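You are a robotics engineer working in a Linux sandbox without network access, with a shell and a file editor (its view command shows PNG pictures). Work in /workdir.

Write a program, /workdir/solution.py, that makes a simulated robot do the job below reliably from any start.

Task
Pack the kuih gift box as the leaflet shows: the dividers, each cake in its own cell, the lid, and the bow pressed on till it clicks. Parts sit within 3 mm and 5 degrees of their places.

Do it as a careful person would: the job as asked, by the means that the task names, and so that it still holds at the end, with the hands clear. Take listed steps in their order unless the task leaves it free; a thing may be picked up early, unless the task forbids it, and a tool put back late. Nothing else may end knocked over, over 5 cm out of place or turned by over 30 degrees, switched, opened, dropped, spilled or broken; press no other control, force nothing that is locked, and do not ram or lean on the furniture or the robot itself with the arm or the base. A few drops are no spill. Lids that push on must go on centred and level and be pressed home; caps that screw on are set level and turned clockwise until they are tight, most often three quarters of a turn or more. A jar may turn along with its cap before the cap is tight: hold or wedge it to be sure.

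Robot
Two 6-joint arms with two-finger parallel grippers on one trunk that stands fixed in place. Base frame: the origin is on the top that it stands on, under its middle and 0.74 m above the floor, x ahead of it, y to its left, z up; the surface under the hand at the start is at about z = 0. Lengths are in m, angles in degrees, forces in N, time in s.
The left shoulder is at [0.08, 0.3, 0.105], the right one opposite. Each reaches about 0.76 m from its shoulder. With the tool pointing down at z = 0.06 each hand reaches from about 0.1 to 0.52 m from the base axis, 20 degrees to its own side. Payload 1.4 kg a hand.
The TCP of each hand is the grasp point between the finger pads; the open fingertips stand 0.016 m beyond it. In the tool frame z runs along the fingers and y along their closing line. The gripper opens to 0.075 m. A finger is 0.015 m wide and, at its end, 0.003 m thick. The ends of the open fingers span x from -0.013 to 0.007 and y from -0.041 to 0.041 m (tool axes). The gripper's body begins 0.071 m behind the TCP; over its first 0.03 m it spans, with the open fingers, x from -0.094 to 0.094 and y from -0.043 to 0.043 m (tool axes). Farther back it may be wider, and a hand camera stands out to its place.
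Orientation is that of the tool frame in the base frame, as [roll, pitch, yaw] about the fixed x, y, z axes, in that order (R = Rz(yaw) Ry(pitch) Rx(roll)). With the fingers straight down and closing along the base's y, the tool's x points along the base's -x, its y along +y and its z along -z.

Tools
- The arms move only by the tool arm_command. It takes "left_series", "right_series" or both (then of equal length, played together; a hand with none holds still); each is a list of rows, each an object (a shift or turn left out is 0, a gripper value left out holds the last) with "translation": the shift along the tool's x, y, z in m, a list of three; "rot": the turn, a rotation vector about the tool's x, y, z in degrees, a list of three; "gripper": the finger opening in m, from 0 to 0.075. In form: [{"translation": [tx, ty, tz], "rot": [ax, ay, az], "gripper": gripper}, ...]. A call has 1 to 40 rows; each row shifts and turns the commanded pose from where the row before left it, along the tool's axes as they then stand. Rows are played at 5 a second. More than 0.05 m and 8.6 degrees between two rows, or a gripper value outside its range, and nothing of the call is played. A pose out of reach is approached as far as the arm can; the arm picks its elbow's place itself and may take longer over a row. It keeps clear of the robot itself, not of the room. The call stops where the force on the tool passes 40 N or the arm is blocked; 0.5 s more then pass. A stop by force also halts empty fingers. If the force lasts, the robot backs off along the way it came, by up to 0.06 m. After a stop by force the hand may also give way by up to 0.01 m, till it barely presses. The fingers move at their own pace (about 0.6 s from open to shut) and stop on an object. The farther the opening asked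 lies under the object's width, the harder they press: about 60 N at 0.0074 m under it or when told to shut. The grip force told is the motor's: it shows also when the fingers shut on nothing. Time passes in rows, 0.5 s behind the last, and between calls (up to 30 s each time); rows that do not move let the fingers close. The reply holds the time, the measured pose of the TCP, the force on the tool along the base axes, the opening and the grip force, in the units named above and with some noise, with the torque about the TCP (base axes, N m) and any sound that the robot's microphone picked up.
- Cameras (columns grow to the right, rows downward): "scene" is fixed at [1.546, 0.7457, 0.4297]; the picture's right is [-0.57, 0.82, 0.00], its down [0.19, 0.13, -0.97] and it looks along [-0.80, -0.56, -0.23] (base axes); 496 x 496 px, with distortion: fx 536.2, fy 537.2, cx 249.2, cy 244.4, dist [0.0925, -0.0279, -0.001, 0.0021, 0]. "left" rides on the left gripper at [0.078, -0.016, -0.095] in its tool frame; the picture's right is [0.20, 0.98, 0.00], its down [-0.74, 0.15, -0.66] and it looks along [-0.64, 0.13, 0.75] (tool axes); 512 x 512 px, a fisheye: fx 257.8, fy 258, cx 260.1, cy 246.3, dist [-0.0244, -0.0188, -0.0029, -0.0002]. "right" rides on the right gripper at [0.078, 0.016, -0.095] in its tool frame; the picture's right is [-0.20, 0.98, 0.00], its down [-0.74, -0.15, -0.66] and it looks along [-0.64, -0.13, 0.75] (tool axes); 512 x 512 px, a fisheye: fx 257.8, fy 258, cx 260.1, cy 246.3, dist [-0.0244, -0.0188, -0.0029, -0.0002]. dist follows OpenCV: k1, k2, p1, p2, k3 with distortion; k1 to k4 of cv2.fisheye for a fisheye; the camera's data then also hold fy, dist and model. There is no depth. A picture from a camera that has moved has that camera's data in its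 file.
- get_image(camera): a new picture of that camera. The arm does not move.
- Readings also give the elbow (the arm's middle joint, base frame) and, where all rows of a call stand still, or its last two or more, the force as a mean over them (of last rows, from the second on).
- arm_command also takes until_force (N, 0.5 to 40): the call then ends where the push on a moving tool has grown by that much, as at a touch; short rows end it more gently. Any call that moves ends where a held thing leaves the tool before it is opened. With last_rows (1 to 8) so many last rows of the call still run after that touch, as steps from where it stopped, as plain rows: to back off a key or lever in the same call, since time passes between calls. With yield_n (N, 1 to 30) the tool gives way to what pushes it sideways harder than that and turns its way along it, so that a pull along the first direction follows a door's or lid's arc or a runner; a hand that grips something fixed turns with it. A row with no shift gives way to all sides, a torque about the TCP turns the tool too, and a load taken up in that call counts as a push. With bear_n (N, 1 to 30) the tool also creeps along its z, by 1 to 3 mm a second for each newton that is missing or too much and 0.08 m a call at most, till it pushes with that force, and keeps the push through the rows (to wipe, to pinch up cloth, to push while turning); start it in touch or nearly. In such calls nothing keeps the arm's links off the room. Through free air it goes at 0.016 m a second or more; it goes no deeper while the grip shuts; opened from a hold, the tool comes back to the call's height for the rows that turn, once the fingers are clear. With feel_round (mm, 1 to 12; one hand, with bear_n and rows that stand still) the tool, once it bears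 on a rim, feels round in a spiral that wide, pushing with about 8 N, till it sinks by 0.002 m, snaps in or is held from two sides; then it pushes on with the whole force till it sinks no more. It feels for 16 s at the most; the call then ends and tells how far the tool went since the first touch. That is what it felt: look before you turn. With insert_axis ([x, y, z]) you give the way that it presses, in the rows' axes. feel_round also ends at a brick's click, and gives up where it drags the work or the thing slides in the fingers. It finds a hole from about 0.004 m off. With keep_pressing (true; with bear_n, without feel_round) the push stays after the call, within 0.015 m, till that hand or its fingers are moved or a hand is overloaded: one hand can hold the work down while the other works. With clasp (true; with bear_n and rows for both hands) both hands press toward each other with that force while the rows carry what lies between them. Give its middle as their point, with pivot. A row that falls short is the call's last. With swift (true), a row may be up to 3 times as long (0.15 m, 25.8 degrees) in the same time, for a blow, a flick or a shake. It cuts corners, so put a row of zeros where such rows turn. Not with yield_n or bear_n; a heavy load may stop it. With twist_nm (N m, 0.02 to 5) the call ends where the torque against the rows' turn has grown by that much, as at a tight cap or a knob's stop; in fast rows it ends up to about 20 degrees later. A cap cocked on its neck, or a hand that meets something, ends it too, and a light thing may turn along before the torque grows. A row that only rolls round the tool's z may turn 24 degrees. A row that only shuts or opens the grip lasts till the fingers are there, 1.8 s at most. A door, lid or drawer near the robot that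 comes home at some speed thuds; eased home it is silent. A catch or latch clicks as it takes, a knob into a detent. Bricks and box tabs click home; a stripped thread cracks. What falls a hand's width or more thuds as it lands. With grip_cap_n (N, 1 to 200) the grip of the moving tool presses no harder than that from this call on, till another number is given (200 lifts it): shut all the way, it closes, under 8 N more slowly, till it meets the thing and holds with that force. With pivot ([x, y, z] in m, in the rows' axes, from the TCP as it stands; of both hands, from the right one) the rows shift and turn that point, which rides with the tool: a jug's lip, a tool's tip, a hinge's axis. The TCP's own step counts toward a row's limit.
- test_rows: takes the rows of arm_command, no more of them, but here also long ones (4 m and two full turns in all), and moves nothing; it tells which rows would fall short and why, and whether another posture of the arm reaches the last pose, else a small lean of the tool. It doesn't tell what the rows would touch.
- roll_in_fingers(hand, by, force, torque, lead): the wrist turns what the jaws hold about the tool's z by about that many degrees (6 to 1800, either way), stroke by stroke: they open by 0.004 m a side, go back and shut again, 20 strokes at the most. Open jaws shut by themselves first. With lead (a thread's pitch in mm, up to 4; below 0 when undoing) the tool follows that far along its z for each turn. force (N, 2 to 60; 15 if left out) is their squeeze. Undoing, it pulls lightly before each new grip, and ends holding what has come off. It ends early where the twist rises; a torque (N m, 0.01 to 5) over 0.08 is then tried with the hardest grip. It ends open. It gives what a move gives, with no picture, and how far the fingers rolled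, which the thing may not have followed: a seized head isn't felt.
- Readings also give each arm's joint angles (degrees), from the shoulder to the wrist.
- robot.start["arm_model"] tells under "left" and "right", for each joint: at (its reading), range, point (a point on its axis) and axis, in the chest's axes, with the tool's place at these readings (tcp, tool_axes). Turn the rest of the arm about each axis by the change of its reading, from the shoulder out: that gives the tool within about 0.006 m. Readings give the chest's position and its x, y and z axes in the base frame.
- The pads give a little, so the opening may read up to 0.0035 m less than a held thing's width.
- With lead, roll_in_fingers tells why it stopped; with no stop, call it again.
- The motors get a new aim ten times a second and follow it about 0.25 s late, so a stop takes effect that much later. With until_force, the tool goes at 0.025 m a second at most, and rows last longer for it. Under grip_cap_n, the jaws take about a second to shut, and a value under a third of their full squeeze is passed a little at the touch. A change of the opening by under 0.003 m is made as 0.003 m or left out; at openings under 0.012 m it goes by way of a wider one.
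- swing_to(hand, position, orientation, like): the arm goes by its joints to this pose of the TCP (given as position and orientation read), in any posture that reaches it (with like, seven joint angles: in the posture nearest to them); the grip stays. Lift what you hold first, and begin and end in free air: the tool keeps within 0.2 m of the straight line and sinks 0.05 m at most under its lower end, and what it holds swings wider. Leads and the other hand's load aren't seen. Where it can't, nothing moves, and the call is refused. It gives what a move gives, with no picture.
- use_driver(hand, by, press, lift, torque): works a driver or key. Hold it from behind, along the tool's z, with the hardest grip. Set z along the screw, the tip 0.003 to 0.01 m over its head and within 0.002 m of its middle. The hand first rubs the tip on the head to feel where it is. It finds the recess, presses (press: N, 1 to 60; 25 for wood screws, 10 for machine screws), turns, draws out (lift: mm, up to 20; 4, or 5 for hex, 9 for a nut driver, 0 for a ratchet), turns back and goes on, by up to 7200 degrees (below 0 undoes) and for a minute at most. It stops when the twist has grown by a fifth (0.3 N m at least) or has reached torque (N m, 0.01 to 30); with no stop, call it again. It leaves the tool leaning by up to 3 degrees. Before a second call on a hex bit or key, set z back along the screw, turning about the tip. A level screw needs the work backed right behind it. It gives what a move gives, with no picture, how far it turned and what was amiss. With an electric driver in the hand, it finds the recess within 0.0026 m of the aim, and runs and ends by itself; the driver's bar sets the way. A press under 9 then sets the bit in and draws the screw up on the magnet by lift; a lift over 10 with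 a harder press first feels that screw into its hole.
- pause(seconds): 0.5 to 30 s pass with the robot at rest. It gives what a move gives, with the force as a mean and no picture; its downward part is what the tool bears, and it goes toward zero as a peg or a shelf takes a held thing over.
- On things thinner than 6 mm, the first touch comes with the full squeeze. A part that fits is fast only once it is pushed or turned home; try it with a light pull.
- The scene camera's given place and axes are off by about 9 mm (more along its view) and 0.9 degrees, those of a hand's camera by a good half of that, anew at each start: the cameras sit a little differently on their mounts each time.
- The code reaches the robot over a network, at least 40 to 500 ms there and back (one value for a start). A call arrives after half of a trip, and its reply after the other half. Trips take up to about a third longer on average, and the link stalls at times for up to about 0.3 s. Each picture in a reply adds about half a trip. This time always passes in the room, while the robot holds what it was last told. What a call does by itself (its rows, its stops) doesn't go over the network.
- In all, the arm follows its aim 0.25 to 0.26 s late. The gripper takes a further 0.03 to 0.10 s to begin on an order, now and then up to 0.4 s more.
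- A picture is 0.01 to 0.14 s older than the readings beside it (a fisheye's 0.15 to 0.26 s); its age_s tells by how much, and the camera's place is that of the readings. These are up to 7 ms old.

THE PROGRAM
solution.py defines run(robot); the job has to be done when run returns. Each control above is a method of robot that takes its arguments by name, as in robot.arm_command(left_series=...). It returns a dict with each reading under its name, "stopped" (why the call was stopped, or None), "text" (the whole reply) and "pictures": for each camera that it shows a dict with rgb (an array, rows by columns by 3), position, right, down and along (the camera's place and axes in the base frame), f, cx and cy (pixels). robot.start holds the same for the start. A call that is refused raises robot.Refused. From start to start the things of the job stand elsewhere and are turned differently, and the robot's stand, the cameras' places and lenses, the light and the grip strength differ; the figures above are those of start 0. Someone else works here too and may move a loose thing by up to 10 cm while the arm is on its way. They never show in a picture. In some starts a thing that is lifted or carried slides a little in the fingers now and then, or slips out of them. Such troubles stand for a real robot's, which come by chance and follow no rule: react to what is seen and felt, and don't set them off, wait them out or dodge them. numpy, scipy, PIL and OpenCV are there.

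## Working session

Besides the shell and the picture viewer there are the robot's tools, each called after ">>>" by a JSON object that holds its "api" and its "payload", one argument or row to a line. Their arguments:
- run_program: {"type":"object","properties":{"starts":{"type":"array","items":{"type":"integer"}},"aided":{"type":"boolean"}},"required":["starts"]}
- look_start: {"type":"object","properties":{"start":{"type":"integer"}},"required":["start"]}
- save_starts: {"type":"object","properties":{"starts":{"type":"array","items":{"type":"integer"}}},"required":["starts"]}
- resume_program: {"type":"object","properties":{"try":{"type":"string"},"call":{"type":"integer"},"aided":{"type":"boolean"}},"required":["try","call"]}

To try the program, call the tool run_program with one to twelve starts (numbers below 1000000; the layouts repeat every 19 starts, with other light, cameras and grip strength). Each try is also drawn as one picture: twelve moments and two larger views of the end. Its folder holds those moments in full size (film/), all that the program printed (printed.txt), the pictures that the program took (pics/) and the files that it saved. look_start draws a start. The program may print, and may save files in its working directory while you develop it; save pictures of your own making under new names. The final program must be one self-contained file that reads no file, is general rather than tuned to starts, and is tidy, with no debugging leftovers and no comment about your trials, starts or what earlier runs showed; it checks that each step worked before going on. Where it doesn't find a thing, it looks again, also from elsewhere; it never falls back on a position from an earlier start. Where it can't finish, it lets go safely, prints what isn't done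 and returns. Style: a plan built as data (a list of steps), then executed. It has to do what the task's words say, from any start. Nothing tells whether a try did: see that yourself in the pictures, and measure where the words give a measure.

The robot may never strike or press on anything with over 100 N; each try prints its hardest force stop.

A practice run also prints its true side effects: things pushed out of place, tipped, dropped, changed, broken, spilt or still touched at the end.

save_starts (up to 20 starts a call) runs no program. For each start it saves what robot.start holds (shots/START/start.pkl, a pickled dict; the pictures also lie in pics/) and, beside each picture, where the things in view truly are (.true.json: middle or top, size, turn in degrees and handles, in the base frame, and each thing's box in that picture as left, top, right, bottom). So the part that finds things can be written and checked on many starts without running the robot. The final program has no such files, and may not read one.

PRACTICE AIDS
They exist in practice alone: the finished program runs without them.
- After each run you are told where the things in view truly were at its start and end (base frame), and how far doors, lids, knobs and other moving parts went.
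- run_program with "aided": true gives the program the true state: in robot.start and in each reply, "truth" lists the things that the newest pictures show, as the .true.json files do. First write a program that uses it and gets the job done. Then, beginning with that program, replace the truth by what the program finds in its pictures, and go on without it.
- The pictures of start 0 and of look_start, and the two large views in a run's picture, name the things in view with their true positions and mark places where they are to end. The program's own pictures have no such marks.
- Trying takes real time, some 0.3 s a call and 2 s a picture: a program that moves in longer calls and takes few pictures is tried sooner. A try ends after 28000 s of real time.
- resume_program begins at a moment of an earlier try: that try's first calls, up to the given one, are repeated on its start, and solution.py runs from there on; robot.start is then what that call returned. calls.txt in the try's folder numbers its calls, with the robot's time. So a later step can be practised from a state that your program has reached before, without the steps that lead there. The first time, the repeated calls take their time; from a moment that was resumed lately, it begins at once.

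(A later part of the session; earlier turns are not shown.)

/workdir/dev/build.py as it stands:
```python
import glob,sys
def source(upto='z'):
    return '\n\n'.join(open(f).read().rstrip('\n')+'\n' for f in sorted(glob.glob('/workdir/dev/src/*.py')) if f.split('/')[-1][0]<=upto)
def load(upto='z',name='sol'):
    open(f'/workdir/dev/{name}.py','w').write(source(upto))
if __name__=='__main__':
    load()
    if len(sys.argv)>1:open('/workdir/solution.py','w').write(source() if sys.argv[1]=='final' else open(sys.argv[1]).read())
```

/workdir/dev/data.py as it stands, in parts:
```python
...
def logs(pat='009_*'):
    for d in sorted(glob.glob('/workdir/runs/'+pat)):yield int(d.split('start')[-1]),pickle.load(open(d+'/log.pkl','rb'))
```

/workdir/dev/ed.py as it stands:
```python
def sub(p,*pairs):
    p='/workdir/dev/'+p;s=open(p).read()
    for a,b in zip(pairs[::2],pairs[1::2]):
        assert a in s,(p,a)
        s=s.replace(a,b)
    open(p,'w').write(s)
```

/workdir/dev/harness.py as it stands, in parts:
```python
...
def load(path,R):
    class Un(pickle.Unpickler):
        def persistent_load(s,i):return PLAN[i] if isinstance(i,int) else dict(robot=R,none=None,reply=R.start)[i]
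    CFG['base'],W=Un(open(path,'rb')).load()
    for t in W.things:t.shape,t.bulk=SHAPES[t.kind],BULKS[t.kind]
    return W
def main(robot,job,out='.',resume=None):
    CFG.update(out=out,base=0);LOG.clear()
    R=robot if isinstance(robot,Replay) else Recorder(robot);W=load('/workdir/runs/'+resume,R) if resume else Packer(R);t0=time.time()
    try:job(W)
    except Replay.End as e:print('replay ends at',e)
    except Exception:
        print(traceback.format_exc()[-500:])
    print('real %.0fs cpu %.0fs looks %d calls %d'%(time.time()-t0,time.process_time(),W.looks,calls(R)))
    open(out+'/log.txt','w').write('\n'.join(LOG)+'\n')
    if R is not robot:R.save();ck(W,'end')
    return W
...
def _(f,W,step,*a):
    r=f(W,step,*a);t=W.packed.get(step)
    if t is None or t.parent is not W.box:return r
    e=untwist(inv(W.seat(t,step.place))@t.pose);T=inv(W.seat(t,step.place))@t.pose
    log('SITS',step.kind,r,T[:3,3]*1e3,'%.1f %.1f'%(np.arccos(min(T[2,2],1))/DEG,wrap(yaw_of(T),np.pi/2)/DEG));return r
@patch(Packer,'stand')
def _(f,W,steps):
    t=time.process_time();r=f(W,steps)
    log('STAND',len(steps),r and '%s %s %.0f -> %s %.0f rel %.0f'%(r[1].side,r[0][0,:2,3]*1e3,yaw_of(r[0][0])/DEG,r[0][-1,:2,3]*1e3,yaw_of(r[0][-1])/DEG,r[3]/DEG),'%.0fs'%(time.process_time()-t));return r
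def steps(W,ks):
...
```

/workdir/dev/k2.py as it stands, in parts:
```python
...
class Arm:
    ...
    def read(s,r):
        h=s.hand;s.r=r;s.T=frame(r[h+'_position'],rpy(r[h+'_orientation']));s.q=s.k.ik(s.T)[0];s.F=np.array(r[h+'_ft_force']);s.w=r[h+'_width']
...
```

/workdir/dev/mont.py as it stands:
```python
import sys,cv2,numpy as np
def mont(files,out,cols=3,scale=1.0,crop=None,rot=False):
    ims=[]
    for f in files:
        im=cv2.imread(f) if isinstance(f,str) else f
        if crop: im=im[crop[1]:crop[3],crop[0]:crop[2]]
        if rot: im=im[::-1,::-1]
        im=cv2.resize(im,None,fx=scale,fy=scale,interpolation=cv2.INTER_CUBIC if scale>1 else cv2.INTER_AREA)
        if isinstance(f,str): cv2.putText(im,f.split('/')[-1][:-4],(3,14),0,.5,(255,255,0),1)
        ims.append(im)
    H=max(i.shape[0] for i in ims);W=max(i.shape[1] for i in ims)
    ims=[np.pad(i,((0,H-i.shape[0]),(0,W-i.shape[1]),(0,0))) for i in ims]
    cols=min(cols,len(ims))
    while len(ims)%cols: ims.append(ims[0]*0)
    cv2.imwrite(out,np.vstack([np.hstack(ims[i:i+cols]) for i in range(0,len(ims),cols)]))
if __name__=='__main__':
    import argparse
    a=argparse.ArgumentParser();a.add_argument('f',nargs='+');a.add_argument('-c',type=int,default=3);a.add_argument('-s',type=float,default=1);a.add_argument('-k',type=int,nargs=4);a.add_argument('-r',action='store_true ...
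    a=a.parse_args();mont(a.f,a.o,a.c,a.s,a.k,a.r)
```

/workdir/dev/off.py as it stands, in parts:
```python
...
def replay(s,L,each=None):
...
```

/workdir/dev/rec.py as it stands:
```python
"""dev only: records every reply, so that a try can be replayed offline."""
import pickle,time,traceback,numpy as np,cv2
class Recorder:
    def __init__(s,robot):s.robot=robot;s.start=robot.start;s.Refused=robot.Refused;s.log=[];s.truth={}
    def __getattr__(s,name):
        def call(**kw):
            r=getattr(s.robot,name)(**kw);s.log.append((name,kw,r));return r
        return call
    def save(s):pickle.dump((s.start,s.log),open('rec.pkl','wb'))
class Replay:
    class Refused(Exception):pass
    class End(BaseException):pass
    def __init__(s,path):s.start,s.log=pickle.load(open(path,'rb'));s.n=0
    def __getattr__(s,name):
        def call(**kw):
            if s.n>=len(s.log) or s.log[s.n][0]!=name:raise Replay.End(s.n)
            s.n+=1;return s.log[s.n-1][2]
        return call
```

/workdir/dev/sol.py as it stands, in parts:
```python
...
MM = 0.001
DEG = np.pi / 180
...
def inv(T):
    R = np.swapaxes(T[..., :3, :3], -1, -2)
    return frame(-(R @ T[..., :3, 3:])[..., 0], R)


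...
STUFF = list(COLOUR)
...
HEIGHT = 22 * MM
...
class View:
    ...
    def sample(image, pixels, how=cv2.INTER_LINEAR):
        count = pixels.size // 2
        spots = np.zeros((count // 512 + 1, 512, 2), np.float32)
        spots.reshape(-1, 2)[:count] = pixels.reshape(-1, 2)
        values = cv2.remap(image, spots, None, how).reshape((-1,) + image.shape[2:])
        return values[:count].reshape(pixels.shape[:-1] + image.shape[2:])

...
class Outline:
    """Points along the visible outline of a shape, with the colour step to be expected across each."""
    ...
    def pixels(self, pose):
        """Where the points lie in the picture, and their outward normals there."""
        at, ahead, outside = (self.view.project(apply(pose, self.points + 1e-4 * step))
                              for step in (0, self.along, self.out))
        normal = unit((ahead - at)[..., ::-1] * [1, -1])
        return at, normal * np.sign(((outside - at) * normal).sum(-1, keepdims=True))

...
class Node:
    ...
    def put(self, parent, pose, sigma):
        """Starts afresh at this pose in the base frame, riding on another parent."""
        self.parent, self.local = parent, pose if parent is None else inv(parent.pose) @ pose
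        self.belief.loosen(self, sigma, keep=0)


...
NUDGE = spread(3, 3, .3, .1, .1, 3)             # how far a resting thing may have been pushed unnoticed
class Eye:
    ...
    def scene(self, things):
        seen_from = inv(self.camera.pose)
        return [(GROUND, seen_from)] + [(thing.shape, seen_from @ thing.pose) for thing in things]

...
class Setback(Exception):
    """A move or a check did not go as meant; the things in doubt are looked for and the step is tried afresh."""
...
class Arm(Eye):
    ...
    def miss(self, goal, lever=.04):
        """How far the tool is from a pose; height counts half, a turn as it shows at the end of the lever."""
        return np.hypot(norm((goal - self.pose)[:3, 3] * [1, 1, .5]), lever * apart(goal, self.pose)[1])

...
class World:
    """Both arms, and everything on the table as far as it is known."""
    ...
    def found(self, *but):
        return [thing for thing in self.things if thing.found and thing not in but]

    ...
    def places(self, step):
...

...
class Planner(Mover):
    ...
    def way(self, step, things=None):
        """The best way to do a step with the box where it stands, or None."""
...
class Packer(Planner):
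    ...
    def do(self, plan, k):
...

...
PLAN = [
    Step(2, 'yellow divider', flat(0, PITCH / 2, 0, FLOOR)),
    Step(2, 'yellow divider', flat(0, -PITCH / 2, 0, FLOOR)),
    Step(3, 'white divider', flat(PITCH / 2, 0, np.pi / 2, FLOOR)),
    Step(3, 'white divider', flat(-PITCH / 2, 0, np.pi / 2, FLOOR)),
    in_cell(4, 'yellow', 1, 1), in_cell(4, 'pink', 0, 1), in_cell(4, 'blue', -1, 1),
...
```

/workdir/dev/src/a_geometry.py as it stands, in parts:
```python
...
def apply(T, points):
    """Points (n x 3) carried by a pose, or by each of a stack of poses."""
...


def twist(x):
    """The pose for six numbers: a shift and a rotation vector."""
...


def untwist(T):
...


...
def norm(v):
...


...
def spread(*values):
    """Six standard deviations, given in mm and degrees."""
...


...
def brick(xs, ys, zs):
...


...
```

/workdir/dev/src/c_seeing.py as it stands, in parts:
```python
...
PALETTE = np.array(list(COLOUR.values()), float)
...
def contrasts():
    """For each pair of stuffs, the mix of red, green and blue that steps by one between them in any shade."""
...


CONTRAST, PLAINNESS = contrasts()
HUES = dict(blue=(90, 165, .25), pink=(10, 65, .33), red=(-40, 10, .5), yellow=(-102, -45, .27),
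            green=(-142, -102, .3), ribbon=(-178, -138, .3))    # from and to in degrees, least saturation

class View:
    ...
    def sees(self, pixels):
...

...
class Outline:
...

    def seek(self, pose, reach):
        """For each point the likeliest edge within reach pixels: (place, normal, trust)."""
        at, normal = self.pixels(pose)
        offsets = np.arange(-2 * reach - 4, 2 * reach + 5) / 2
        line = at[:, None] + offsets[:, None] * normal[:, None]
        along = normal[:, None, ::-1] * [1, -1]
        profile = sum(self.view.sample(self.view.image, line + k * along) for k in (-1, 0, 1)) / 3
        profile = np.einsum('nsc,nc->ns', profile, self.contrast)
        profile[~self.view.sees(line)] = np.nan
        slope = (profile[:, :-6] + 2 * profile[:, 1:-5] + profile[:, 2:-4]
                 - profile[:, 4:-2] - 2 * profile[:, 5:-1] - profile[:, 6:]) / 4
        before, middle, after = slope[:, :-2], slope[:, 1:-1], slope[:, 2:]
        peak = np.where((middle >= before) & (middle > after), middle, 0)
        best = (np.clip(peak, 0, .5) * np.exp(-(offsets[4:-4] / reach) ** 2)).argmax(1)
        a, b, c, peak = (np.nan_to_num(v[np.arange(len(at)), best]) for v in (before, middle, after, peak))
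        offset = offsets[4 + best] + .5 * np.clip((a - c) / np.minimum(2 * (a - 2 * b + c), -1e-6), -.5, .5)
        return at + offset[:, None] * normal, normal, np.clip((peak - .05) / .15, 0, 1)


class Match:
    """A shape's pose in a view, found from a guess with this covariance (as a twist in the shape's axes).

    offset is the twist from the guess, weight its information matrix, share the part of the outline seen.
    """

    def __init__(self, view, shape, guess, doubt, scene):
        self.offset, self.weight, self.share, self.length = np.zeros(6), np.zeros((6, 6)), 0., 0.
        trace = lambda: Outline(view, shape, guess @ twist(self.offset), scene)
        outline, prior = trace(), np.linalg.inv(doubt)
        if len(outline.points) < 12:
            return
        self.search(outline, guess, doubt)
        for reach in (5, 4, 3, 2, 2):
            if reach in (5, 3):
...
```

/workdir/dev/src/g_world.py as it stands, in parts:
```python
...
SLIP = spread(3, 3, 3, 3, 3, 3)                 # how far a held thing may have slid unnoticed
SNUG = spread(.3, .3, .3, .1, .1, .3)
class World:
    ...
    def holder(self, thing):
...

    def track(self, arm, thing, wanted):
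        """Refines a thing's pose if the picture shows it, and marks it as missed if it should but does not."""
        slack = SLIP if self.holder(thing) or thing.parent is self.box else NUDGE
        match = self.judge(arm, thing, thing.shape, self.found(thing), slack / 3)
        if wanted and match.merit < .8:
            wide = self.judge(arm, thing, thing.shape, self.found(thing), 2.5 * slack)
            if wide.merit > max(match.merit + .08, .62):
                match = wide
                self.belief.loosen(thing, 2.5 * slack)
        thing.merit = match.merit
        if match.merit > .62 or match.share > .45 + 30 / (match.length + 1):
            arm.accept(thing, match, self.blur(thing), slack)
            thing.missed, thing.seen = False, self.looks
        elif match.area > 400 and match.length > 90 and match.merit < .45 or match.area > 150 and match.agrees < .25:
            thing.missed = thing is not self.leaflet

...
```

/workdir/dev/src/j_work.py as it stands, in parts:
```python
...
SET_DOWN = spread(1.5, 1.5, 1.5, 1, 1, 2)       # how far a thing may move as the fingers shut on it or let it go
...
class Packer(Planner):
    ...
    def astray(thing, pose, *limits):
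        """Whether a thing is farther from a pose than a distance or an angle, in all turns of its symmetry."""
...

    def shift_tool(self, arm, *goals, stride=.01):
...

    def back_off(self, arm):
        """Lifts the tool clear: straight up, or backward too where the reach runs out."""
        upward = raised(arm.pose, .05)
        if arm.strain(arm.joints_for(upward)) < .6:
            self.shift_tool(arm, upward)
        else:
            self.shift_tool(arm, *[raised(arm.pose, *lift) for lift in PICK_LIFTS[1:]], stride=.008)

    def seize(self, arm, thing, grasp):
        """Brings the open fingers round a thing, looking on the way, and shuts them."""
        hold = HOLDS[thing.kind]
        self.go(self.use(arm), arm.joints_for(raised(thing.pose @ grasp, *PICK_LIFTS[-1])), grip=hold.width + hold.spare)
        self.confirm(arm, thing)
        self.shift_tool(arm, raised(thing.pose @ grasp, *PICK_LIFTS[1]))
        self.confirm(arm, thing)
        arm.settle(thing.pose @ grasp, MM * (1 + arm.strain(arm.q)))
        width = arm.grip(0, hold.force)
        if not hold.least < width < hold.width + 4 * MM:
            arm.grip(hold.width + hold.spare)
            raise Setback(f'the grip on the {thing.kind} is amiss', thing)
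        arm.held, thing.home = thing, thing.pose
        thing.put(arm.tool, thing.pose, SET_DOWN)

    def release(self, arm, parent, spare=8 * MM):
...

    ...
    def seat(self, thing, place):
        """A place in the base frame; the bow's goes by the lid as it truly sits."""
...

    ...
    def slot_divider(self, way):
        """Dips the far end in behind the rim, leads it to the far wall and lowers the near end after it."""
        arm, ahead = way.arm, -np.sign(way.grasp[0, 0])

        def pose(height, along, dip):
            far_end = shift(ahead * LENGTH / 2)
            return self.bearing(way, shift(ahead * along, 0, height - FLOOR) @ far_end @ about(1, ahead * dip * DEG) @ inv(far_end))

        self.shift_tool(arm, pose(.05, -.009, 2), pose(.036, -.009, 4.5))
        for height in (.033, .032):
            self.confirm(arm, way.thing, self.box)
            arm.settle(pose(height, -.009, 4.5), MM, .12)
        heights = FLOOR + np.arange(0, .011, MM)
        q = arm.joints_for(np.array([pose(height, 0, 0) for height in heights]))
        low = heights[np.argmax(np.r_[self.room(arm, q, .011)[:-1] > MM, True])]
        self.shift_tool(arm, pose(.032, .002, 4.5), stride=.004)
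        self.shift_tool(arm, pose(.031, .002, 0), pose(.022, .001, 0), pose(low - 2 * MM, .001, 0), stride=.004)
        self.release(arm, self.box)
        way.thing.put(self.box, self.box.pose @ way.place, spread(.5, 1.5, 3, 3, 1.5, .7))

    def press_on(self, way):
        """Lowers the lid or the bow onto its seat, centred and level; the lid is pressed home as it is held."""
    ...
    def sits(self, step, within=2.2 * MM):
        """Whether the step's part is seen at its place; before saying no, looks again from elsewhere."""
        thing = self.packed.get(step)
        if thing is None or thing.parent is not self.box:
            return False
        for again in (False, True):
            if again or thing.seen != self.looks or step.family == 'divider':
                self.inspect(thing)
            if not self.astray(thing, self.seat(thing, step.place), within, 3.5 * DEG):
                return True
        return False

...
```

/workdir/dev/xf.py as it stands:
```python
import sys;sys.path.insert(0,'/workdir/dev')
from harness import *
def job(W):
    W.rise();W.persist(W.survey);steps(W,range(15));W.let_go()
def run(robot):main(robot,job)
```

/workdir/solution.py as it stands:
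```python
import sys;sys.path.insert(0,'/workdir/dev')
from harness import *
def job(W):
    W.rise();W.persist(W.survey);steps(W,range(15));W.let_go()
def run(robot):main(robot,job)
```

View /workdir/dev/v.png

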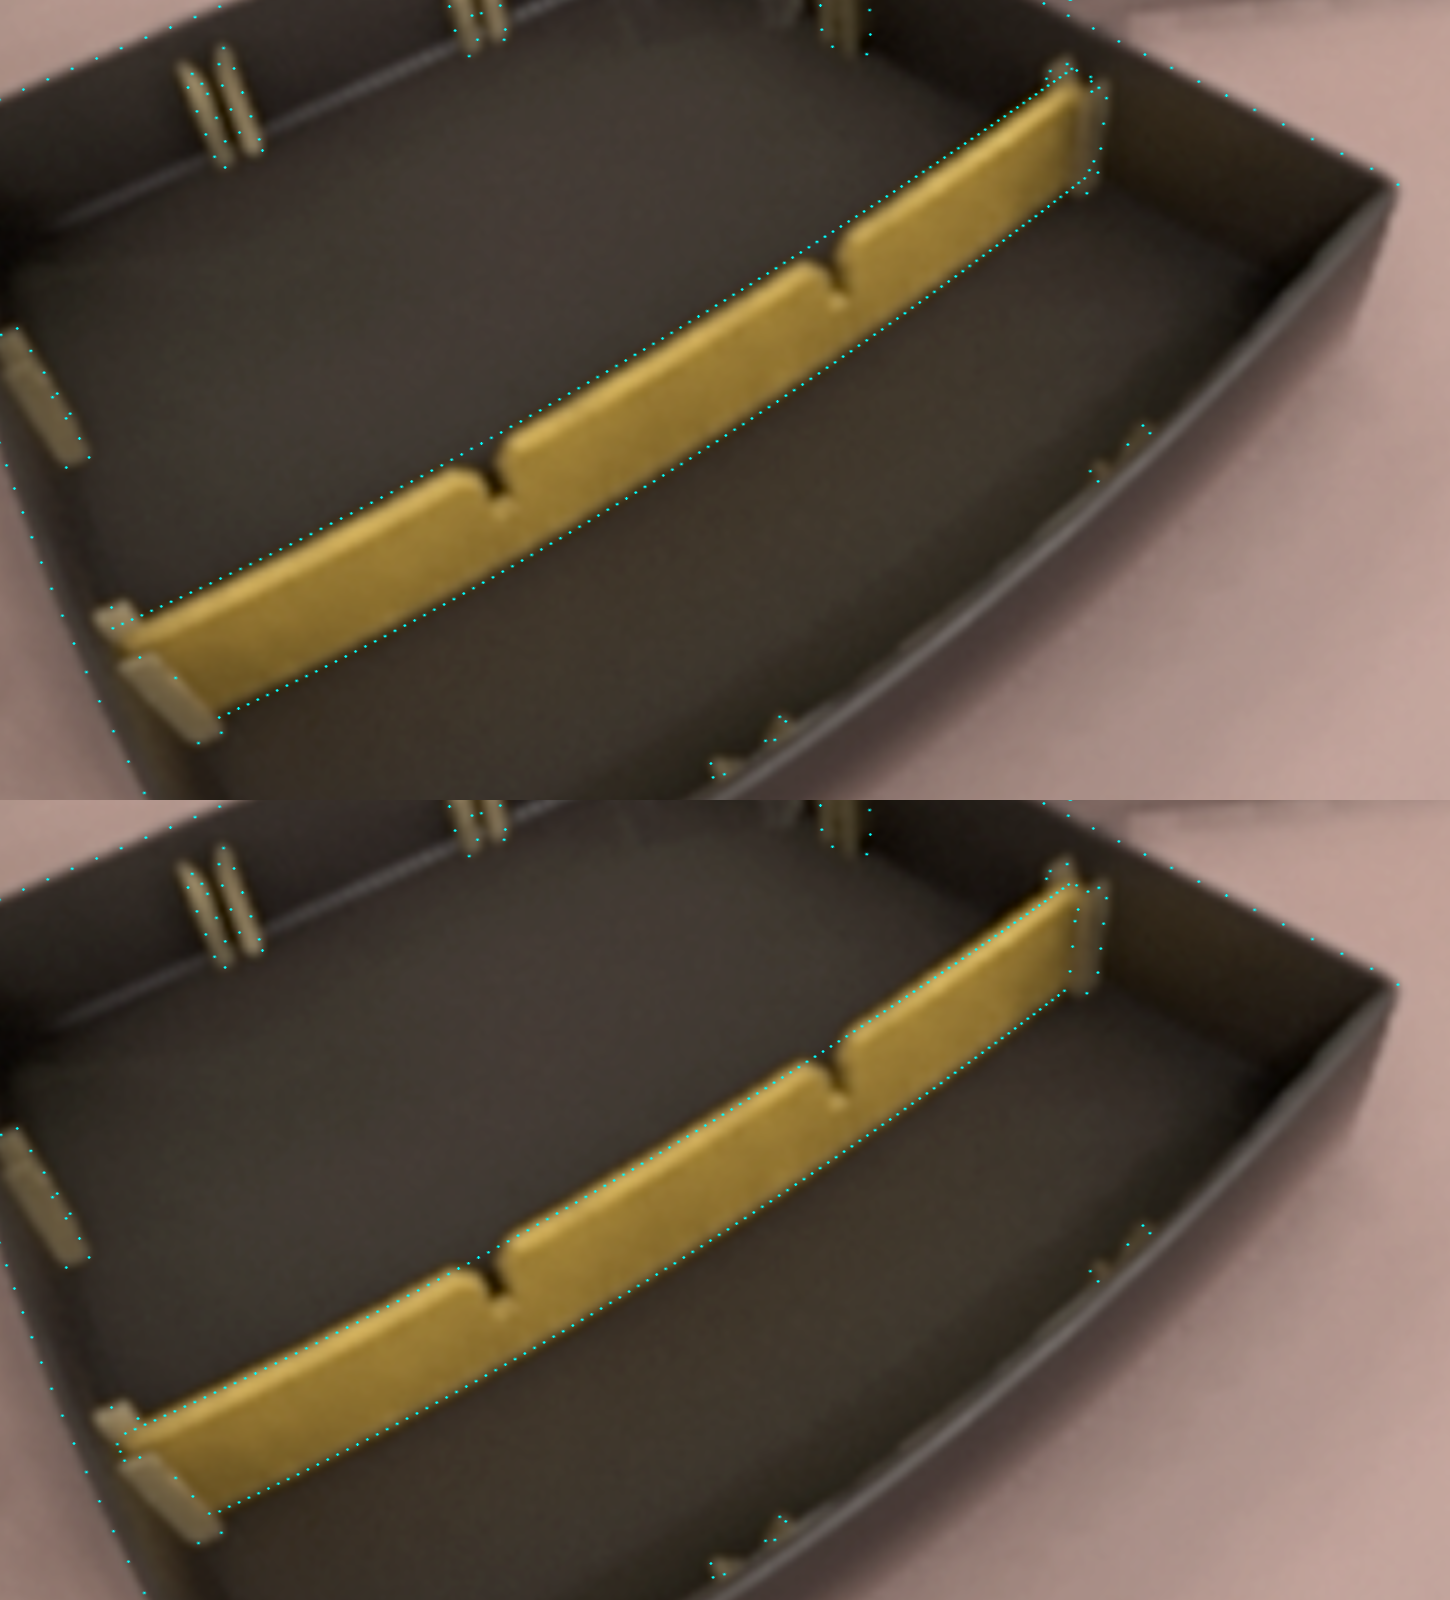

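```bash
cd /workdir/dev; cat > t.py <<'E'
import sys;sys.path.insert(0,'/workdir/dev')
from harness import *
import mont
R=Replay('/workdir/runs/020_start2/rec.pkl');R.n=22
W=load('/workdir/runs/020_start2/ck_0.pkl',R);CFG.update(base=0,draw=False)
old=World.look
def look(W,arm,*w):
    r=old(W,arm,*w)
    if W.looks in (17,):
        t=W.packed[PLAN[0]];t.local=PLAN[0].place;v=arm.view
        for t,st in ((t,'lemon'),(W.box,'card')):
          pose=inv(arm.camera.pose)@t.pose;o=Outline(v,t.shape,pose,arm.scene(W.found(t)))
          at,n=o.pixels(pose);offs=np.arange(-5,5.1,1)
          for name,sel in (('top',(o.points[:,2]>.02)&(abs(o.points[:,0])<.08)&(o.stuff==STUFF.index(st))&(n[:,1]>0)),('bot',(o.points[:,2]<.004)&(abs(o.points[:,0])<.08))):
            if sel.sum()<3:continue
            P=v.sample(v.image,at[sel][:,None]+offs[:,None]*n[sel][:,None]).mean(0)
            print(st,name,sel.sum());print(P.T.round());print('  mix',(P@o.contrast[sel].mean(0)*100).round(), o.contrast[sel].mean(0)*1000)
        raise Replay.End()
    return r
World.look=look
try:W.do(PLAN,0)
except Replay.End:pass
E
python3 t.py
```

```text
lemon top 100
[[133. 145. 163. 176. 170. 138.  90.  52.  39.  38.  38.]
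 [101. 111. 128. 140. 137. 111.  70.  39.  31.  31.  32.]
 [ 34.  39.  52.  62.  64.  53.  32.  19.  21.  26.  27.]]
  mix [ 53.  53.  50.  45.  38.  30.  22.  12.  -1.  -8. -10.] [  7.3   0.4 -14.2]
lemon bot 94
[[119. 118. 117. 112.  96.  69.  45.  37.  37.  38.  39.]
 [ 90.  89.  89.  86.  74.  52.  33.  28.  29.  30.  31.]
 [ 31.  31.  32.  34.  31.  22.  16.  18.  21.  23.  24.]]
  mix [46. 45. 42. 36. 27. 20. 12.  3. -2. -4. -4.] [  7.2   0.4 -14.2]
card top 28
[[ 41.  43.  44.  46.  62.  93. 126. 145. 149. 148. 148.]
 [ 35.  37.  37.  39.  51.  77. 104. 119. 121. 119. 119.]
 [ 30.  32.  33.  34.  44.  68.  94. 108. 110. 109. 109.]]
  mix [ -28.  -29.  -30.  -32.  -44.  -65.  -87. -101. -104. -103. -103.] [-9.6  0.2  3.4]
```

```bash
cd /workdir/dev; cat data.py off.py sur1.py sim.py; ls ../runs
```

```text
import pickle,glob
def logs(pat='009_*'):
    for d in sorted(glob.glob('/workdir/runs/'+pat)):yield int(d.split('start')[-1]),pickle.load(open(d+'/log.pkl','rb'))
import sys,pickle,json,glob,time; sys.path.insert(0,'/workdir/dev')
from sol import *
from data import logs
from mont import mont
np.set_printoptions(precision=2,suppress=True,linewidth=200)
KIND={'gift box':'box','yellow divider':'yellow divider','white divider':'white divider','yellow tapioca cake':'yellow cake','pink layer cake':'pink cake','blue rice cake':'blue cake','green rice cake':'green cake','red bean cake':'red cake','clear lid':'lid','ribbon bow':'bow'}
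def tpose(t):return flat(*t['centre'][:2],t['yaw']*DEG,t['foot_top_z'][0])
def truths(L):
    T=[]
    for x in L:
        for t in x['truth']:
            if not any(u['name']==t['name'] and norm(np.subtract(u['centre'],t['centre']))<.01 for u in T):T.append(t)
    return T
def start_of(s):
    return pickle.load(open(f'/workdir/shots/{s%19}/start.pkl','rb'))
def mk(B,k,p,sig):
    t=Thing(B,k);t.put(None,p,sig);t.found=True;return t
def setup(s,L,sig=spread(.35,.35,.2,.1,.1,.35)):
    B=Belief();st=start_of(s);E={h:Eye(B,h,st) for h in('left','right')};T=truths(L)
    th=[mk(B,KIND[t['name']],tpose(t),sig) for t in T]
    D=[t for t in th if 'divider' in t.kind];c=np.mean([d.pose[:3,3] for d in D],0);th.append(mk(B,"rack",flat(*c[:2],yaw_of(D[0].pose)),sig))
    C=[t for t in th if 'cake' in t.kind][:9];c=np.mean([d.pose[:3,3] for d in C],0);th.append(mk(B,"tray",flat(*c[:2],np.angle(sum(np.exp(1j*yaw_of(d.pose)) for d in C))),spread(2,2,.2,.1,.1,2)))
    return B,E,th
def paint(view,ms,scale=2,gamma=.8,rot=True):
    im=cv2.resize((255*np.clip(view.image[...,::-1]/255.,0,1)**gamma).astype(np.uint8),None,fx=scale,fy=scale,interpolation=cv2.INTER_CUBIC)
    for m,pose in ms:
        if not hasattr(m,'outline'):continue
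        for p,r,w in zip(view.project(apply(pose,m.outline.points)),m.miss,m.trust):
            cv2.circle(im,tuple(int(a) for a in np.round(((p+.5)*scale-.5)*16)),14,(255,255,0) if abs(r)<1.2 and w>.3 else (0,0,255),-1,cv2.LINE_AA,4)
    return im[::-1,::-1].copy() if rot else im
def replay(s,L,each=None):
    B,E,th=setup(s,L);out=[]
    for i,x in enumerate(L):
        e=E[x['hand']];e.moved(e.chain.joints(x['T']));e.opening=x['w'];t0=time.time();e.take(x['pic'],True);ms=[]
        order=sorted(th,key=lambda t:(t.kind!='box',-t.shape.radius/norm(t.pose[:3,3]-e.camera.pose[:3,3])))
        for t in order:
            m=e.match(t,t.shape,[u for u in th if u is not t],NUDGE/3);pose=inv(e.camera.pose)@t.pose@twist(m.offset);m.surprise=-1
            m.ok=m.share>.55 and m.length>60 and t.kind not in('tray','rack')
            m.scene=e.scene([u for u in th if u is not t])
            if m.ok:e.accept(t,m,slack=NUDGE)
            ms.append((t,m,pose))
        out.append(dict(s=s,i=i,tag=x['tag'],view=e.view,ms=ms,fingers=e.fingers,fpose=inv(e.camera.local),dt=time.time()-t0,w=x['w']))
    return B,E,th,out
if __name__=='__main__':
    for s,L in logs():
        if s!=int(sys.argv[1]):continue
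        B,E,th,out=replay(s,L)
        for o in out:print(o['i'],o['tag'],'%.1fs f%.2f'%(o['dt'],o['fingers'].share),' '.join('%s%s:%d/%d'%(t.kind[0],t.kind.split()[-1][:2],m.share*100,m.surprise) for t,m,p in o['ms'] if m.length>0))
        for e in E.values():print(e.flange.errors/DEG,untwist(frame(-e.chain.base)@e.flange.base.pose)/spread(1,1,1,1,1,1))
        mont([paint(o['view'],[(m,p) for t,m,p in o['ms']]+[(o['fingers'],o['fpose'])])[250:] for o in [out[int(k)] for k in sys.argv[2:]]],'/workdir/dev/v.png',2,.9)
from off import *
import sol,dbg,os
class Fake:
    def __init__(s,st):s.start=st
    def get_image(s,camera):return dict(pictures={camera:s.pic})
only=list(map(int,sys.argv[1:]));ims=[]
for s,L in logs():
    if only and s!=only[0]:continue
    R=Fake(start_of(s));W=World(R);A={a.side:a for a in W.arms};T=truths(L[:10]);t0=time.time();first={};ev=[]
    for i,x in enumerate(L[:10]):
        sol.DEBUG=i in only[1:] and os.environ.get('K','x')
        a=A[x['hand']];a.moved(a.chain.joints(x['T']));a.opening=x['w'];W.other(a).moved(x['other']);R.pic=x['pic']
        v=[None];ch=W.chart
        def chart(arm):v[0]=arm.view.clear.copy();ch(arm);arm.view.clear=v[0]
        W.chart=chart;W.look(a);W.chart=ch;W.lastview=a.view
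        if sol.DEBUG:print(i,dbg.tracks(W) if 'tracks' in sol.DEBUG else '');ims.append(dbg.draw(W,a,sol))
        for t in W.things:
            if t.found and t not in first:first[t]=i
            if t.missed:ev.append('M-%s@%d'%(dbg.short(t),i))
    o=[]
    for t in W.things:
        c=[u for u in T if KIND[u['name']]==t.kind];n=dbg.short(t)
        if not t.found:o.append(n+':NONE')
        elif c:
            u=min(c,key=lambda u:norm(tpose(u)[:3,3]-t.pose[:3,3]));d=norm(tpose(u)[:3,3]-t.pose[:3,3])*1e3;y=0 if t.kind in('bow','red cake') else abs(wrap(yaw_of(t.pose)/DEG-u['yaw'],90))
            if d>8 or y>4:o.append('%s@%d!%d/%d'%(n,first[t],d,y))
        elif n=='leaflet':o.append('%s@%d(%.2f %.2f %d)'%(n,first[t],*t.pose[:2,3],yaw_of(t.pose)/DEG))
    print(s,'%.0fs'%(time.time()-t0),*o,*ev)
    pickle.dump(W.bare,open(f'/tmp/bare{s}.pkl','wb'))
if ims:mont(ims,'v.png',2,.9)
"""dev: planning without pictures, things put where they truly are."""
from off import *
import sol
LEAF={}
def layout_truth(s):
    T=[]
    for c in('scene','left','right'):
        for t in json.load(open(f'/workdir/shots/{s}/pics/000_{c}.true.json'))['things']:
            if not any(u['name']==t['name'] and norm(np.subtract(u['centre'],t['centre']))<.01 for u in T):T.append(t)
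    return T
if __name__=='__main__':
    for s in range(19):print(s,len(layout_truth(s)),end='; ')
002_start1
003_start0
004_start0
005_start0
006_start0
007_start0
007_start14
007_start8
008_start0
008_start14
009_start20
009_start21
009_start25
009_start26
009_start28
009_start30
009_start34
009_start35
009_start36
010_start0
011_start0
012_start0
013_start0
014_start2
015_start2
016_start2
017_start2
018_start2
019_start2
020_start2
```

```bash
cd /workdir/dev; cat > ev1.py <<'E'
from off import *
import collections
S=collections.defaultdict(list)
for s,L in logs():
    if s not in (20,21,25,26,34):continue
    B,E,th,out=replay(s,L)
    for o in out:
        for t,m,p in o['ms']+[(None,o['fingers'],None)]:
            if m.length>90 and m.share>.3 and (t is None or t.kind not in('tray','rack')):
                ok=(m.trust>.5)&(abs(m.miss)<2.5)
                S[t.kind if t else 'hand'].append([m.share,m.miss[ok].mean(),m.miss[ok].std(),max(getattr(m,'surprise',0),0),norm(m.offset[:3])*1e3,norm(m.offset[3:])/DEG])
for k,v in sorted(S.items()):v=np.array(v);print('%-15s'%k,len(v),'share %.2f bias %.2f sd %.2f'%tuple(v[:,:3].mean(0)),'surprise %.1f/%.1f'%tuple(np.percentile(v[:,3],[50,90])),'off %.2f %.2f'%tuple(np.median(v[:,4:],0)))
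E
time python3 ev1.py
```

```text
blue cake       60 share 0.84 bias 0.07 sd 0.40 surprise 0.2/1.3 off 0.36 0.03
bow             31 share 0.92 bias 0.09 sd 0.47 surprise 0.2/1.4 off 0.52 0.04
box             75 share 0.78 bias -0.07 sd 0.48 surprise 0.7/2.7 off 1.33 0.20
green cake      85 share 0.88 bias 0.07 sd 0.45 surprise 0.2/0.6 off 0.30 0.03
hand            115 share 0.85 bias -0.08 sd 0.45 surprise 0.0/0.3 off 0.10 0.05
lid             80 share 0.68 bias -0.46 sd 0.57 surprise 0.4/3.4 off 0.83 0.13
pink cake       59 share 0.82 bias -0.01 sd 0.37 surprise 0.1/0.6 off 0.25 0.03
red cake        13 share 0.85 bias 0.11 sd 0.55 surprise 0.3/1.2 off 0.33 0.02
white divider   65 share 0.87 bias -0.03 sd 0.38 surprise 0.9/3.0 off 0.55 0.15
yellow cake     59 share 0.98 bias 0.00 sd 0.26 surprise 0.2/0.8 off 0.30 0.05
yellow divider  51 share 0.79 bias 0.08 sd 0.69 surprise 1.4/7.0 off 0.70 0.19
real	0m29.610s
user	0m29.419s
sys	0m0.841s
```

```bash
cd /workdir/dev; cp -r src /tmp/src_a; python3 - <<'E'
s=open('src/c_seeing.py').read()
a=s.index("    def seek(self, pose, reach):");b=s.index("class Match:")
s=s[:a]+'''    def seek(self, pose, reach):
        """For each point the likeliest edge within reach pixels: (place, normal, trust).

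        Colour tells which edge it is; brightness, which the camera keeps sharper, tells just where it lies.
        """
        at, normal = self.pixels(pose)
        offsets = np.arange(-2 * reach - 8, 2 * reach + 9) / 2
        line = at[:, None] + offsets[:, None] * normal[:, None]
        along = normal[:, None, ::-1] * [1, -1]
        colours = sum(self.view.sample(self.view.image, line + k * along) for k in (-1, 0, 1)) / 3
        colours[~self.view.sees(line)] = np.nan
        slopes = (colours[:, :-6] + 2 * colours[:, 1:-5] + colours[:, 2:-4]
                  - colours[:, 4:-2] - 2 * colours[:, 5:-1] - colours[:, 6:]) / 4
        offsets = offsets[4:-4]
        near = np.exp(-(offsets / reach) ** 2) * (abs(offsets) <= reach)
        rough, height = summit(np.einsum('nsc,nc->ns', slopes, self.contrast), offsets, .5, near)
        step = (PALETTE[self.stuff] - PALETTE[self.back]) @ LUMA
        light = np.where(abs(step[:, None]) > 50, np.sign(step[:, None]) * (slopes @ LUMA), abs(slopes @ LUMA))
        fine, sharp = summit(light, offsets, 60, np.exp(-((offsets - rough[:, None]) / 2) ** 2))
        offset = np.where((sharp > 14) & (abs(fine - rough) < 2.6), fine, rough)
        return at + offset[:, None] * normal, normal, np.clip((height - .05) / .15, 0, 1)


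def summit(curves, places, most, liking):
    """The place and the height of each curve's best peak; heights count up to a limit, and as they are liked."""
    before, middle, after = curves[:, :-2], curves[:, 1:-1], curves[:, 2:]
    peaks = np.where((middle >= before) & (middle > after) & (liking > 0), middle, 0)
    best = (np.clip(peaks, 0, most) * liking).argmax(1)
    a, b, c, peak = (np.nan_to_num(v[np.arange(len(best)), best]) for v in (before, middle, after, peaks))
    return places[best] + .5 * np.clip((a - c) / np.minimum(2 * (a - 2 * b + c), -1e-6), -.5, .5), peak


'''+s[b:]
s=s.replace("CONTRAST, PLAINNESS = contrasts()\n","CONTRAST, PLAINNESS = contrasts()\nLUMA = np.array([.3, .59, .11])\n")
open('src/c_seeing.py','w').write(s)
E
python3 build.py; python3 ev1.py
```

```text
blue cake       61 share 0.77 bias 0.18 sd 0.58 surprise 0.2/1.1 off 0.37 0.04
bow             32 share 0.91 bias 0.02 sd 0.54 surprise 0.3/1.4 off 0.51 0.03
box             75 share 0.78 bias -0.00 sd 0.48 surprise 0.7/2.8 off 1.43 0.23
green cake      85 share 0.86 bias 0.08 sd 0.53 surprise 0.2/0.6 off 0.28 0.03
hand            115 share 0.85 bias -0.09 sd 0.45 surprise 0.1/0.3 off 0.09 0.05
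lid             84 share 0.67 bias -0.35 sd 0.66 surprise 0.5/3.5 off 0.83 0.14
pink cake       57 share 0.79 bias 0.16 sd 0.53 surprise 0.1/0.7 off 0.34 0.03
red cake        13 share 0.80 bias 0.03 sd 0.71 surprise 0.3/1.1 off 0.45 0.02
white divider   62 share 0.89 bias 0.03 sd 0.38 surprise 0.6/2.0 off 0.46 0.14
yellow cake     59 share 0.95 bias 0.11 sd 0.33 surprise 0.3/1.4 off 0.38 0.04
yellow divider  53 share 0.80 bias 0.17 sd 0.56 surprise 0.5/4.2 off 0.53 0.16
```

```bash
cd /workdir/dev; python3 - <<'E'
from ed import sub
sub('src/c_seeing.py',"""        light = np.where(abs(step[:, None]) > 50, np.sign(step[:, None]) * (slopes @ LUMA), abs(slopes @ LUMA))
""","""        light = np.sign(step[:, None]) * (slopes @ LUMA)
""","np.where((sharp > 14) & (abs(fine - rough) < 2.6), fine, rough)","np.where((abs(step) > 40) & (sharp > 20) & (abs(fine - rough) < 2.8), fine, rough)")
E
python3 build.py; python3 ev1.py
```

```text
blue cake       60 share 0.84 bias 0.08 sd 0.43 surprise 0.3/1.2 off 0.36 0.03
bow             33 share 0.91 bias 0.03 sd 0.53 surprise 0.3/1.6 off 0.52 0.04
box             75 share 0.78 bias -0.02 sd 0.49 surprise 0.8/2.6 off 1.37 0.21
green cake      85 share 0.88 bias 0.10 sd 0.47 surprise 0.1/0.7 off 0.28 0.03
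hand            115 share 0.85 bias -0.09 sd 0.45 surprise 0.1/0.3 off 0.10 0.05
lid             80 share 0.69 bias -0.46 sd 0.56 surprise 0.3/3.5 off 0.76 0.15
pink cake       57 share 0.79 bias 0.13 sd 0.50 surprise 0.2/0.7 off 0.31 0.04
red cake        13 share 0.84 bias 0.10 sd 0.56 surprise 0.4/1.3 off 0.42 0.03
white divider   65 share 0.89 bias -0.01 sd 0.37 surprise 0.5/1.9 off 0.45 0.13
yellow cake     59 share 0.96 bias 0.10 sd 0.30 surprise 0.3/1.0 off 0.34 0.05
yellow divider  52 share 0.84 bias 0.12 sd 0.56 surprise 0.5/2.9 off 0.61 0.13
```

```bash
cd /workdir/dev; python3 - <<'E'
from ed import sub
sub('src/g_world.py',"""        slack = SLIP if self.holder(thing) or thing.parent is self.box else NUDGE
""","""        slack = self.slack(thing)
""",
"""    def track(self, arm, thing, wanted):""","""    def slack(self, thing):
        \"\"\"How far a thing may have moved unnoticed, by where it is.\"\"\"
        if 'divider' in thing.kind and thing.parent not in (None, self.rack):
            return IN_SLOTS if thing.parent is self.box else IN_PADS
        return SLIP if self.holder(thing) or thing.parent is self.box else NUDGE

    def track(self, arm, thing, wanted):""",
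"SNUG = ","IN_PADS = spread(3, .3, 3, .3, 3, .3)          # the same for a divider, which the pads keep square\nIN_SLOTS = spread(.4, 1.5, 3, 1, 2, 1)\nSNUG = ")
sub('src/j_work.py',"""        thing.put(arm.tool, thing.pose, SET_DOWN)
""","""        squared = untwist(inv(arm.pose) @ thing.pose @ grasp) * [1, 0, 1, 0, 1, 0]
        thing.put(arm.tool, arm.pose @ twist(squared) @ inv(grasp), np.minimum(SET_DOWN, 1.5 * self.slack(thing)))
""",
"""        thing.put(arm.tool, arm.pose @ twist(squared) @ inv(grasp), np.minimum(SET_DOWN, 1.5 * self.slack(thing)))
""","""        thing.put(arm.tool, arm.pose @ twist(squared) @ inv(grasp), IN_PADS * .6 if 'divider' in thing.kind else SET_DOWN)
""",
"""        self.shift_tool(arm, pose(.032, .002, 4.5), stride=.004)
        self.shift_tool(arm, pose(.031, .002, 0), pose(.022, .001, 0), pose(low - 2 * MM, .001, 0), stride=.004)
        self.release(arm, self.box)
        way.thing.put(self.box, self.box.pose @ way.place, spread(.5, 1.5, 3, 3, 1.5, .7))
""","""        self.shift_tool(arm, pose(.032, .002, 4.5), stride=.004)
        self.lower(arm, pose(.031, .003, 0), pose(.02, .003, 0))
        self.lower(arm, pose(low - 2 * MM, .002, 0), within=7 * MM)
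        self.release(arm, self.box)
        way.thing.put(self.box, self.box.pose @ way.place, IN_SLOTS)
""",
"""    def back_off(self, arm):""","""    def lower(self, arm, *goals, within=6 * MM):
        \"\"\"Lowers a held part slowly, and makes sure that it has not come to rest on something.\"\"\"
        self.shift_tool(arm, *goals, stride=.004)
        if (arm.pose - goals[-1])[2, 3] > within:
            raise Setback(f'the {arm.held.kind} is caught on its way down')

    def back_off(self, arm):""",
"""            if not self.astray(thing, self.seat(thing, step.place), within, 3.5 * DEG):
                return True
""","""            if step.family == 'divider':
                ends = apply(inv(self.box.pose @ step.place) @ thing.pose, brick((-.085, .085), [0], [HEIGHT]))
                if (abs(ends[:, 1:] - [0, HEIGHT]) < 3.5 * MM).all():
                    thing.put(self.box, self.box.pose @ step.place, SNUG)
                    return True
            elif not self.astray(thing, self.seat(thing, step.place), within, 3.5 * DEG):
                return True
""")
sub('harness.py',"""    r=f(W,step,*a);t=W.packed.get(step)
    if t is None or t.parent is not W.box:return r
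    e=untwist(inv(W.seat(t,step.place))@t.pose);T=inv(W.seat(t,step.place))@t.pose
""","""    t=W.packed.get(step)
    if t is None or t.parent is not W.box:return f(W,step,*a)
    last=[t.pose];put=t.put
    t.put=lambda *x:(last.append(t.pose),put(*x))
    try:r=f(W,step,*a)
    finally:del t.put
    T=inv(W.seat(t,step.place))@(last[-1] if len(last)>1 else t.pose)
""","print(traceback.format_exc()[-500:])","print(traceback.format_exc()[-(60 if 'too many' in traceback.format_exc()[-40:] else 500):])")
E
python3 build.py xf.py
```

```text
(no output)
```

>>> {"api": "run_program", "payload": {
  "starts": [2]
}}

```text
start 2: the program ran to its end; ended at 257 s after 154 calls; force stops 1, the hardest at 44 N; side effects: kuih piece0 is still touched; picture: runs/021_start2/film.png
truly, at the start (base frame, m): gift box middle [0.315, -0.266, 0.019], turned -40.0 degrees; yellow divider middle [0.115, -0.179, 0.017], turned -11.0 degrees; yellow divider middle [0.121, -0.148, 0.017], turned -11.0 degrees; white divider middle [0.127, -0.117, 0.017], turned -11.0 degrees; white divider middle [0.133, -0.085, 0.017], turned -11.0 degrees; yellow tapioca cake middle [0.552, -0.418, 0.018], turned -82.0 degrees; pink layer cake middle [0.473, -0.369, 0.018], turned -75.0 degrees; blue rice cake middle [0.567, -0.482, 0.018], turned -79.0 degrees; green rice cake middle [0.537, -0.354, 0.018], turned -72.0 degrees; red bean cake middle [0.503, -0.497, 0.017], turned -76.0 degrees; green rice cake middle [0.601, -0.339, 0.018], turned -80.0 degrees; blue rice cake middle [0.632, -0.467, 0.018], turned -73.0 degrees; pink layer cake middle [0.488, -0.433, 0.018], turned -77.0 degrees; yellow tapioca cake middle [0.617, -0.403, 0.018], turned -81.0 degrees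; clear lid middle [0.317, 0.087, 0.016], turned 71.0 degrees; ribbon bow middle [0.456, -0.083, 0.018], turned 63.0 degrees
truly, at the end (base frame, m): gift box middle [0.316, -0.265, 0.019], turned -40.0 degrees; yellow divider middle [0.336, -0.242, 0.017], turned -40.0 degrees; yellow divider middle [0.297, -0.289, 0.017], turned -40.0 degrees; white divider middle [0.293, -0.246, 0.017], turned 50.0 degrees; white divider middle [0.34, -0.285, 0.017], turned -130.0 degrees; yellow tapioca cake middle [0.234, -0.276, 0.108], turned -40.0 degrees; pink layer cake middle [0.473, -0.369, 0.018], turned -75.0 degrees; blue rice cake middle [0.567, -0.482, 0.018], turned -79.0 degrees; green rice cake middle [0.537, -0.354, 0.018], turned -72.0 degrees; red bean cake middle [0.503, -0.497, 0.017], turned -76.0 degrees; green rice cake middle [0.601, -0.339, 0.018], turned -80.0 degrees; blue rice cake middle [0.632, -0.467, 0.018], turned -73.0 degrees; pink layer cake middle [0.488, -0.433, 0.018], turned -77.0 degrees; yellow tapioca cake middle [0.617, -0.403, 0.018], turned -81.0 degrees; clear lid middle [0.317, 0.087, 0.016], turned 71.0 degrees; ribbon bow middle [0.456, -0.083, 0.018], turned 63.0 degrees
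Setback: the hand met something
Setback: there is no way to take the yellow cake to its place
Setback: there is no way to take the yellow cake to its place
Setback: there is no way to take the yellow cake to its place
Setback: there is no way to take the yellow cake to its place
Setback: there is no way to take the yellow cake to its place
Setback: there is no way to take the yellow cake to its place
Setback('too many setbacks')
sol.Setback: too many setbacks

real 264s cpu 31s looks 46 calls 154
```

```bash
cd /workdir/runs/021_start2; grep -E "SITS|WAY|STAND" log.txt | head -14; sed -n '/CK 4/,$p' log.txt | cut -c1-220 | head -34
```

```text
STAND 4 None 0s
WAY yellow divider right 0.5 tilt 0 at [-10.    0.   26.5]
SITS yellow divider True [0.  0.6 1.1] 0.8 -0.2
WAY yellow divider right 0.7 tilt 10 at [-11.    0.   27.5]
SITS yellow divider True [0.  0.3 1.3] 1.0 -0.0
WAY white divider right 0.6 tilt 10 at [-11.    0.   27.5]
SITS white divider True [-0.   0.6 -0.1] 0.3 -0.0
WAY white divider right 0.6 tilt 10 at [11.  -0.  27.5]
SITS white divider True [-0.   1.2  0.2] 1.3 -0.2
STAND 9 None 0s
WAY yellow cake right 1.7 tilt 20 at [ 3.9 -0.  21.5]
WAY yellow cake None
STAND 9 None 0s
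WAY yellow cake None
CK 4 128
STAND 9 None 0s
WAY yellow cake right 1.7 tilt 20 at [ 3.9 -0.  21.5]
  129 t217 r 10 p [ 543.8 -419.7   81. ] lag [ 2.4  0.2 -3. ] F [-5.5  1.6 -1.2] w49.9 g0.0   miss [-1.4 -0.9  0.9] 0.1
look 42 right yc:99/176/2858/104  
  131 t220 r 7 p [ 552.8 -420.2   40.7] lag [-0.2  1.2 -3.7] F [ 2.  -0.1  1.9] w49.9 g0.2   miss [ 0.2 -0.5  0.3] 0.4
look 43 right yc:97/206/4256/104  
  133 t222 r 4 p [ 554.  -418.8   25.2] lag [-0.2  1.5 -3.1] F [ 0.  -0.1  1.1] w49.9 g0.0   miss [ 0.1 -0.6 -0.4] 0.2
  134 t225 r 2 p [ 554.4 -417.7   23.9] lag [-0.6  0.2 -1.9] F [-0.8 -0.2  0.2] w26.2 g6.5  
  135 t226 r 2 p [ 554.  -417.7   23.4] lag [-0.1  0.5 -1.4] F [ 2.3 -0.9  1.5] w26.4 g6.3  
  136 t228 r 7 p [ 551.9 -416.9   69. ] lag [1.3 0.1 2. ] F [-6.6  1.5 -3.7] w26.4 g6.3   miss [-1.7  0.8 -4.4] 0.7
look 44 right yc:75/140/3335/100  inhand [   2.7    1.8   19.9 -177.1   -0.5   31.2]
  138 t230 l 4 p [256.2 335.7 326.9] lag [-0.   1.9 -0.7] F [ 0.  -1.  -1.4] w15.0 g0.2   miss [ 1.8 -0.5 -0.2] 0.2
  139 t235 r 20 p [ 233.9 -278.8   75.8] lag [-1.2  1.2  0. ] F [ 2.4 -1.2  1.4] w26.4 g6.7   miss [ 1.6 -0.2  0.4] 0.3
look 45 right yc:38/238/5518/65 box:71/525/13590/126  inhand [   2.7    1.8   19.8 -177.1   -0.5   31.2]
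  141 t238 r 7 p [ 231.9 -278.6   33.9] lag [ 0.1  0.8 -1.7] F [-0.5  0.3  0.7] w26.4 g5.8   miss [-0.3 -0.6  0.3] 0.6
look 46 right yc:54/88/3243/72 box:64/575/20440/129  inhand [-11.    1.7  -4.3 178.2   0.6 -23.6]
  143 t242 r 8 p [ 232.  -278.8   20. ] lag [ -4.   -4.5 -18.4] F [-6.1 -1.5 23. ] w23.8 g5.8   miss [ 3.3  4.2 17. ] 1.6
  144 t243 r 3 p [ 231.9 -278.8   19.6] lag [ -3.8  -3.8 -18.1] F [-7.6 -0.5 30.8] w23.8 g6.4   miss [ 3.3  3.4 16.7] 1.6
  145 t244 r 3 p [ 230.  -279.2   18. ] lag [ -1.8  -3.7 -16.5] F [-7.6 -0.7 34.7] w23.8 g6.4   miss [ 1.4  3.3 15.1] 1.3
  146 t246 r 3 p [ 225.9 -278.1   22.9] lag [  2.3  -4.7 -21.3] F [-0.6  0.   1.2] w24.0 g6.6 stopped in row 2 (right hand): the force on the tool passed its limit at 44 N (the readings are from after the stop); the comm
SETBACK the hand met something
  147 t246 r 2 p [ 230.9 -277.9   23. ] lag [-5.1 -0.2 -0.1] F [-0.6  0.   2.9] w24.0 g7.2  stops so far: 1, the hardest at 44 N
  148 t249 r 8 p [ 232.6 -278.6   67.1] lag [-1.6  0.1  7.4] F [ 0.1  0.2 -2.1] w24.0 g6.8  stops so far: 1, the hardest at 44 N miss [ 1.5 -0.2 -6. ] 0.7
WAY yellow cake None
STAND 9 None 0s
WAY yellow cake None
SETBACK there is no way to take the yellow cake to its place
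  149 t250 r 2 p [ 232.7 -278.6   67. ] lag [-1.7  0.3  7.5] F [ 0.2 -0.3 -1.6] w24.0 g6.4  stops so far: 1, the hardest at 44 N
  150 t252 r 7 p [ 235.4 -279.1  110.5] lag [-2.8  0.   6.2] F [-1.3 -0.2 -1.6] w24.0 g6.3  stops so far: 1, the hardest at 44 N miss [ 2.6 -0.2 -6.6] 0.5
WAY yellow cake None
STAND 9 None 0s
WAY yellow cake None
SETBACK there is no way to take the yellow cake to its place
```

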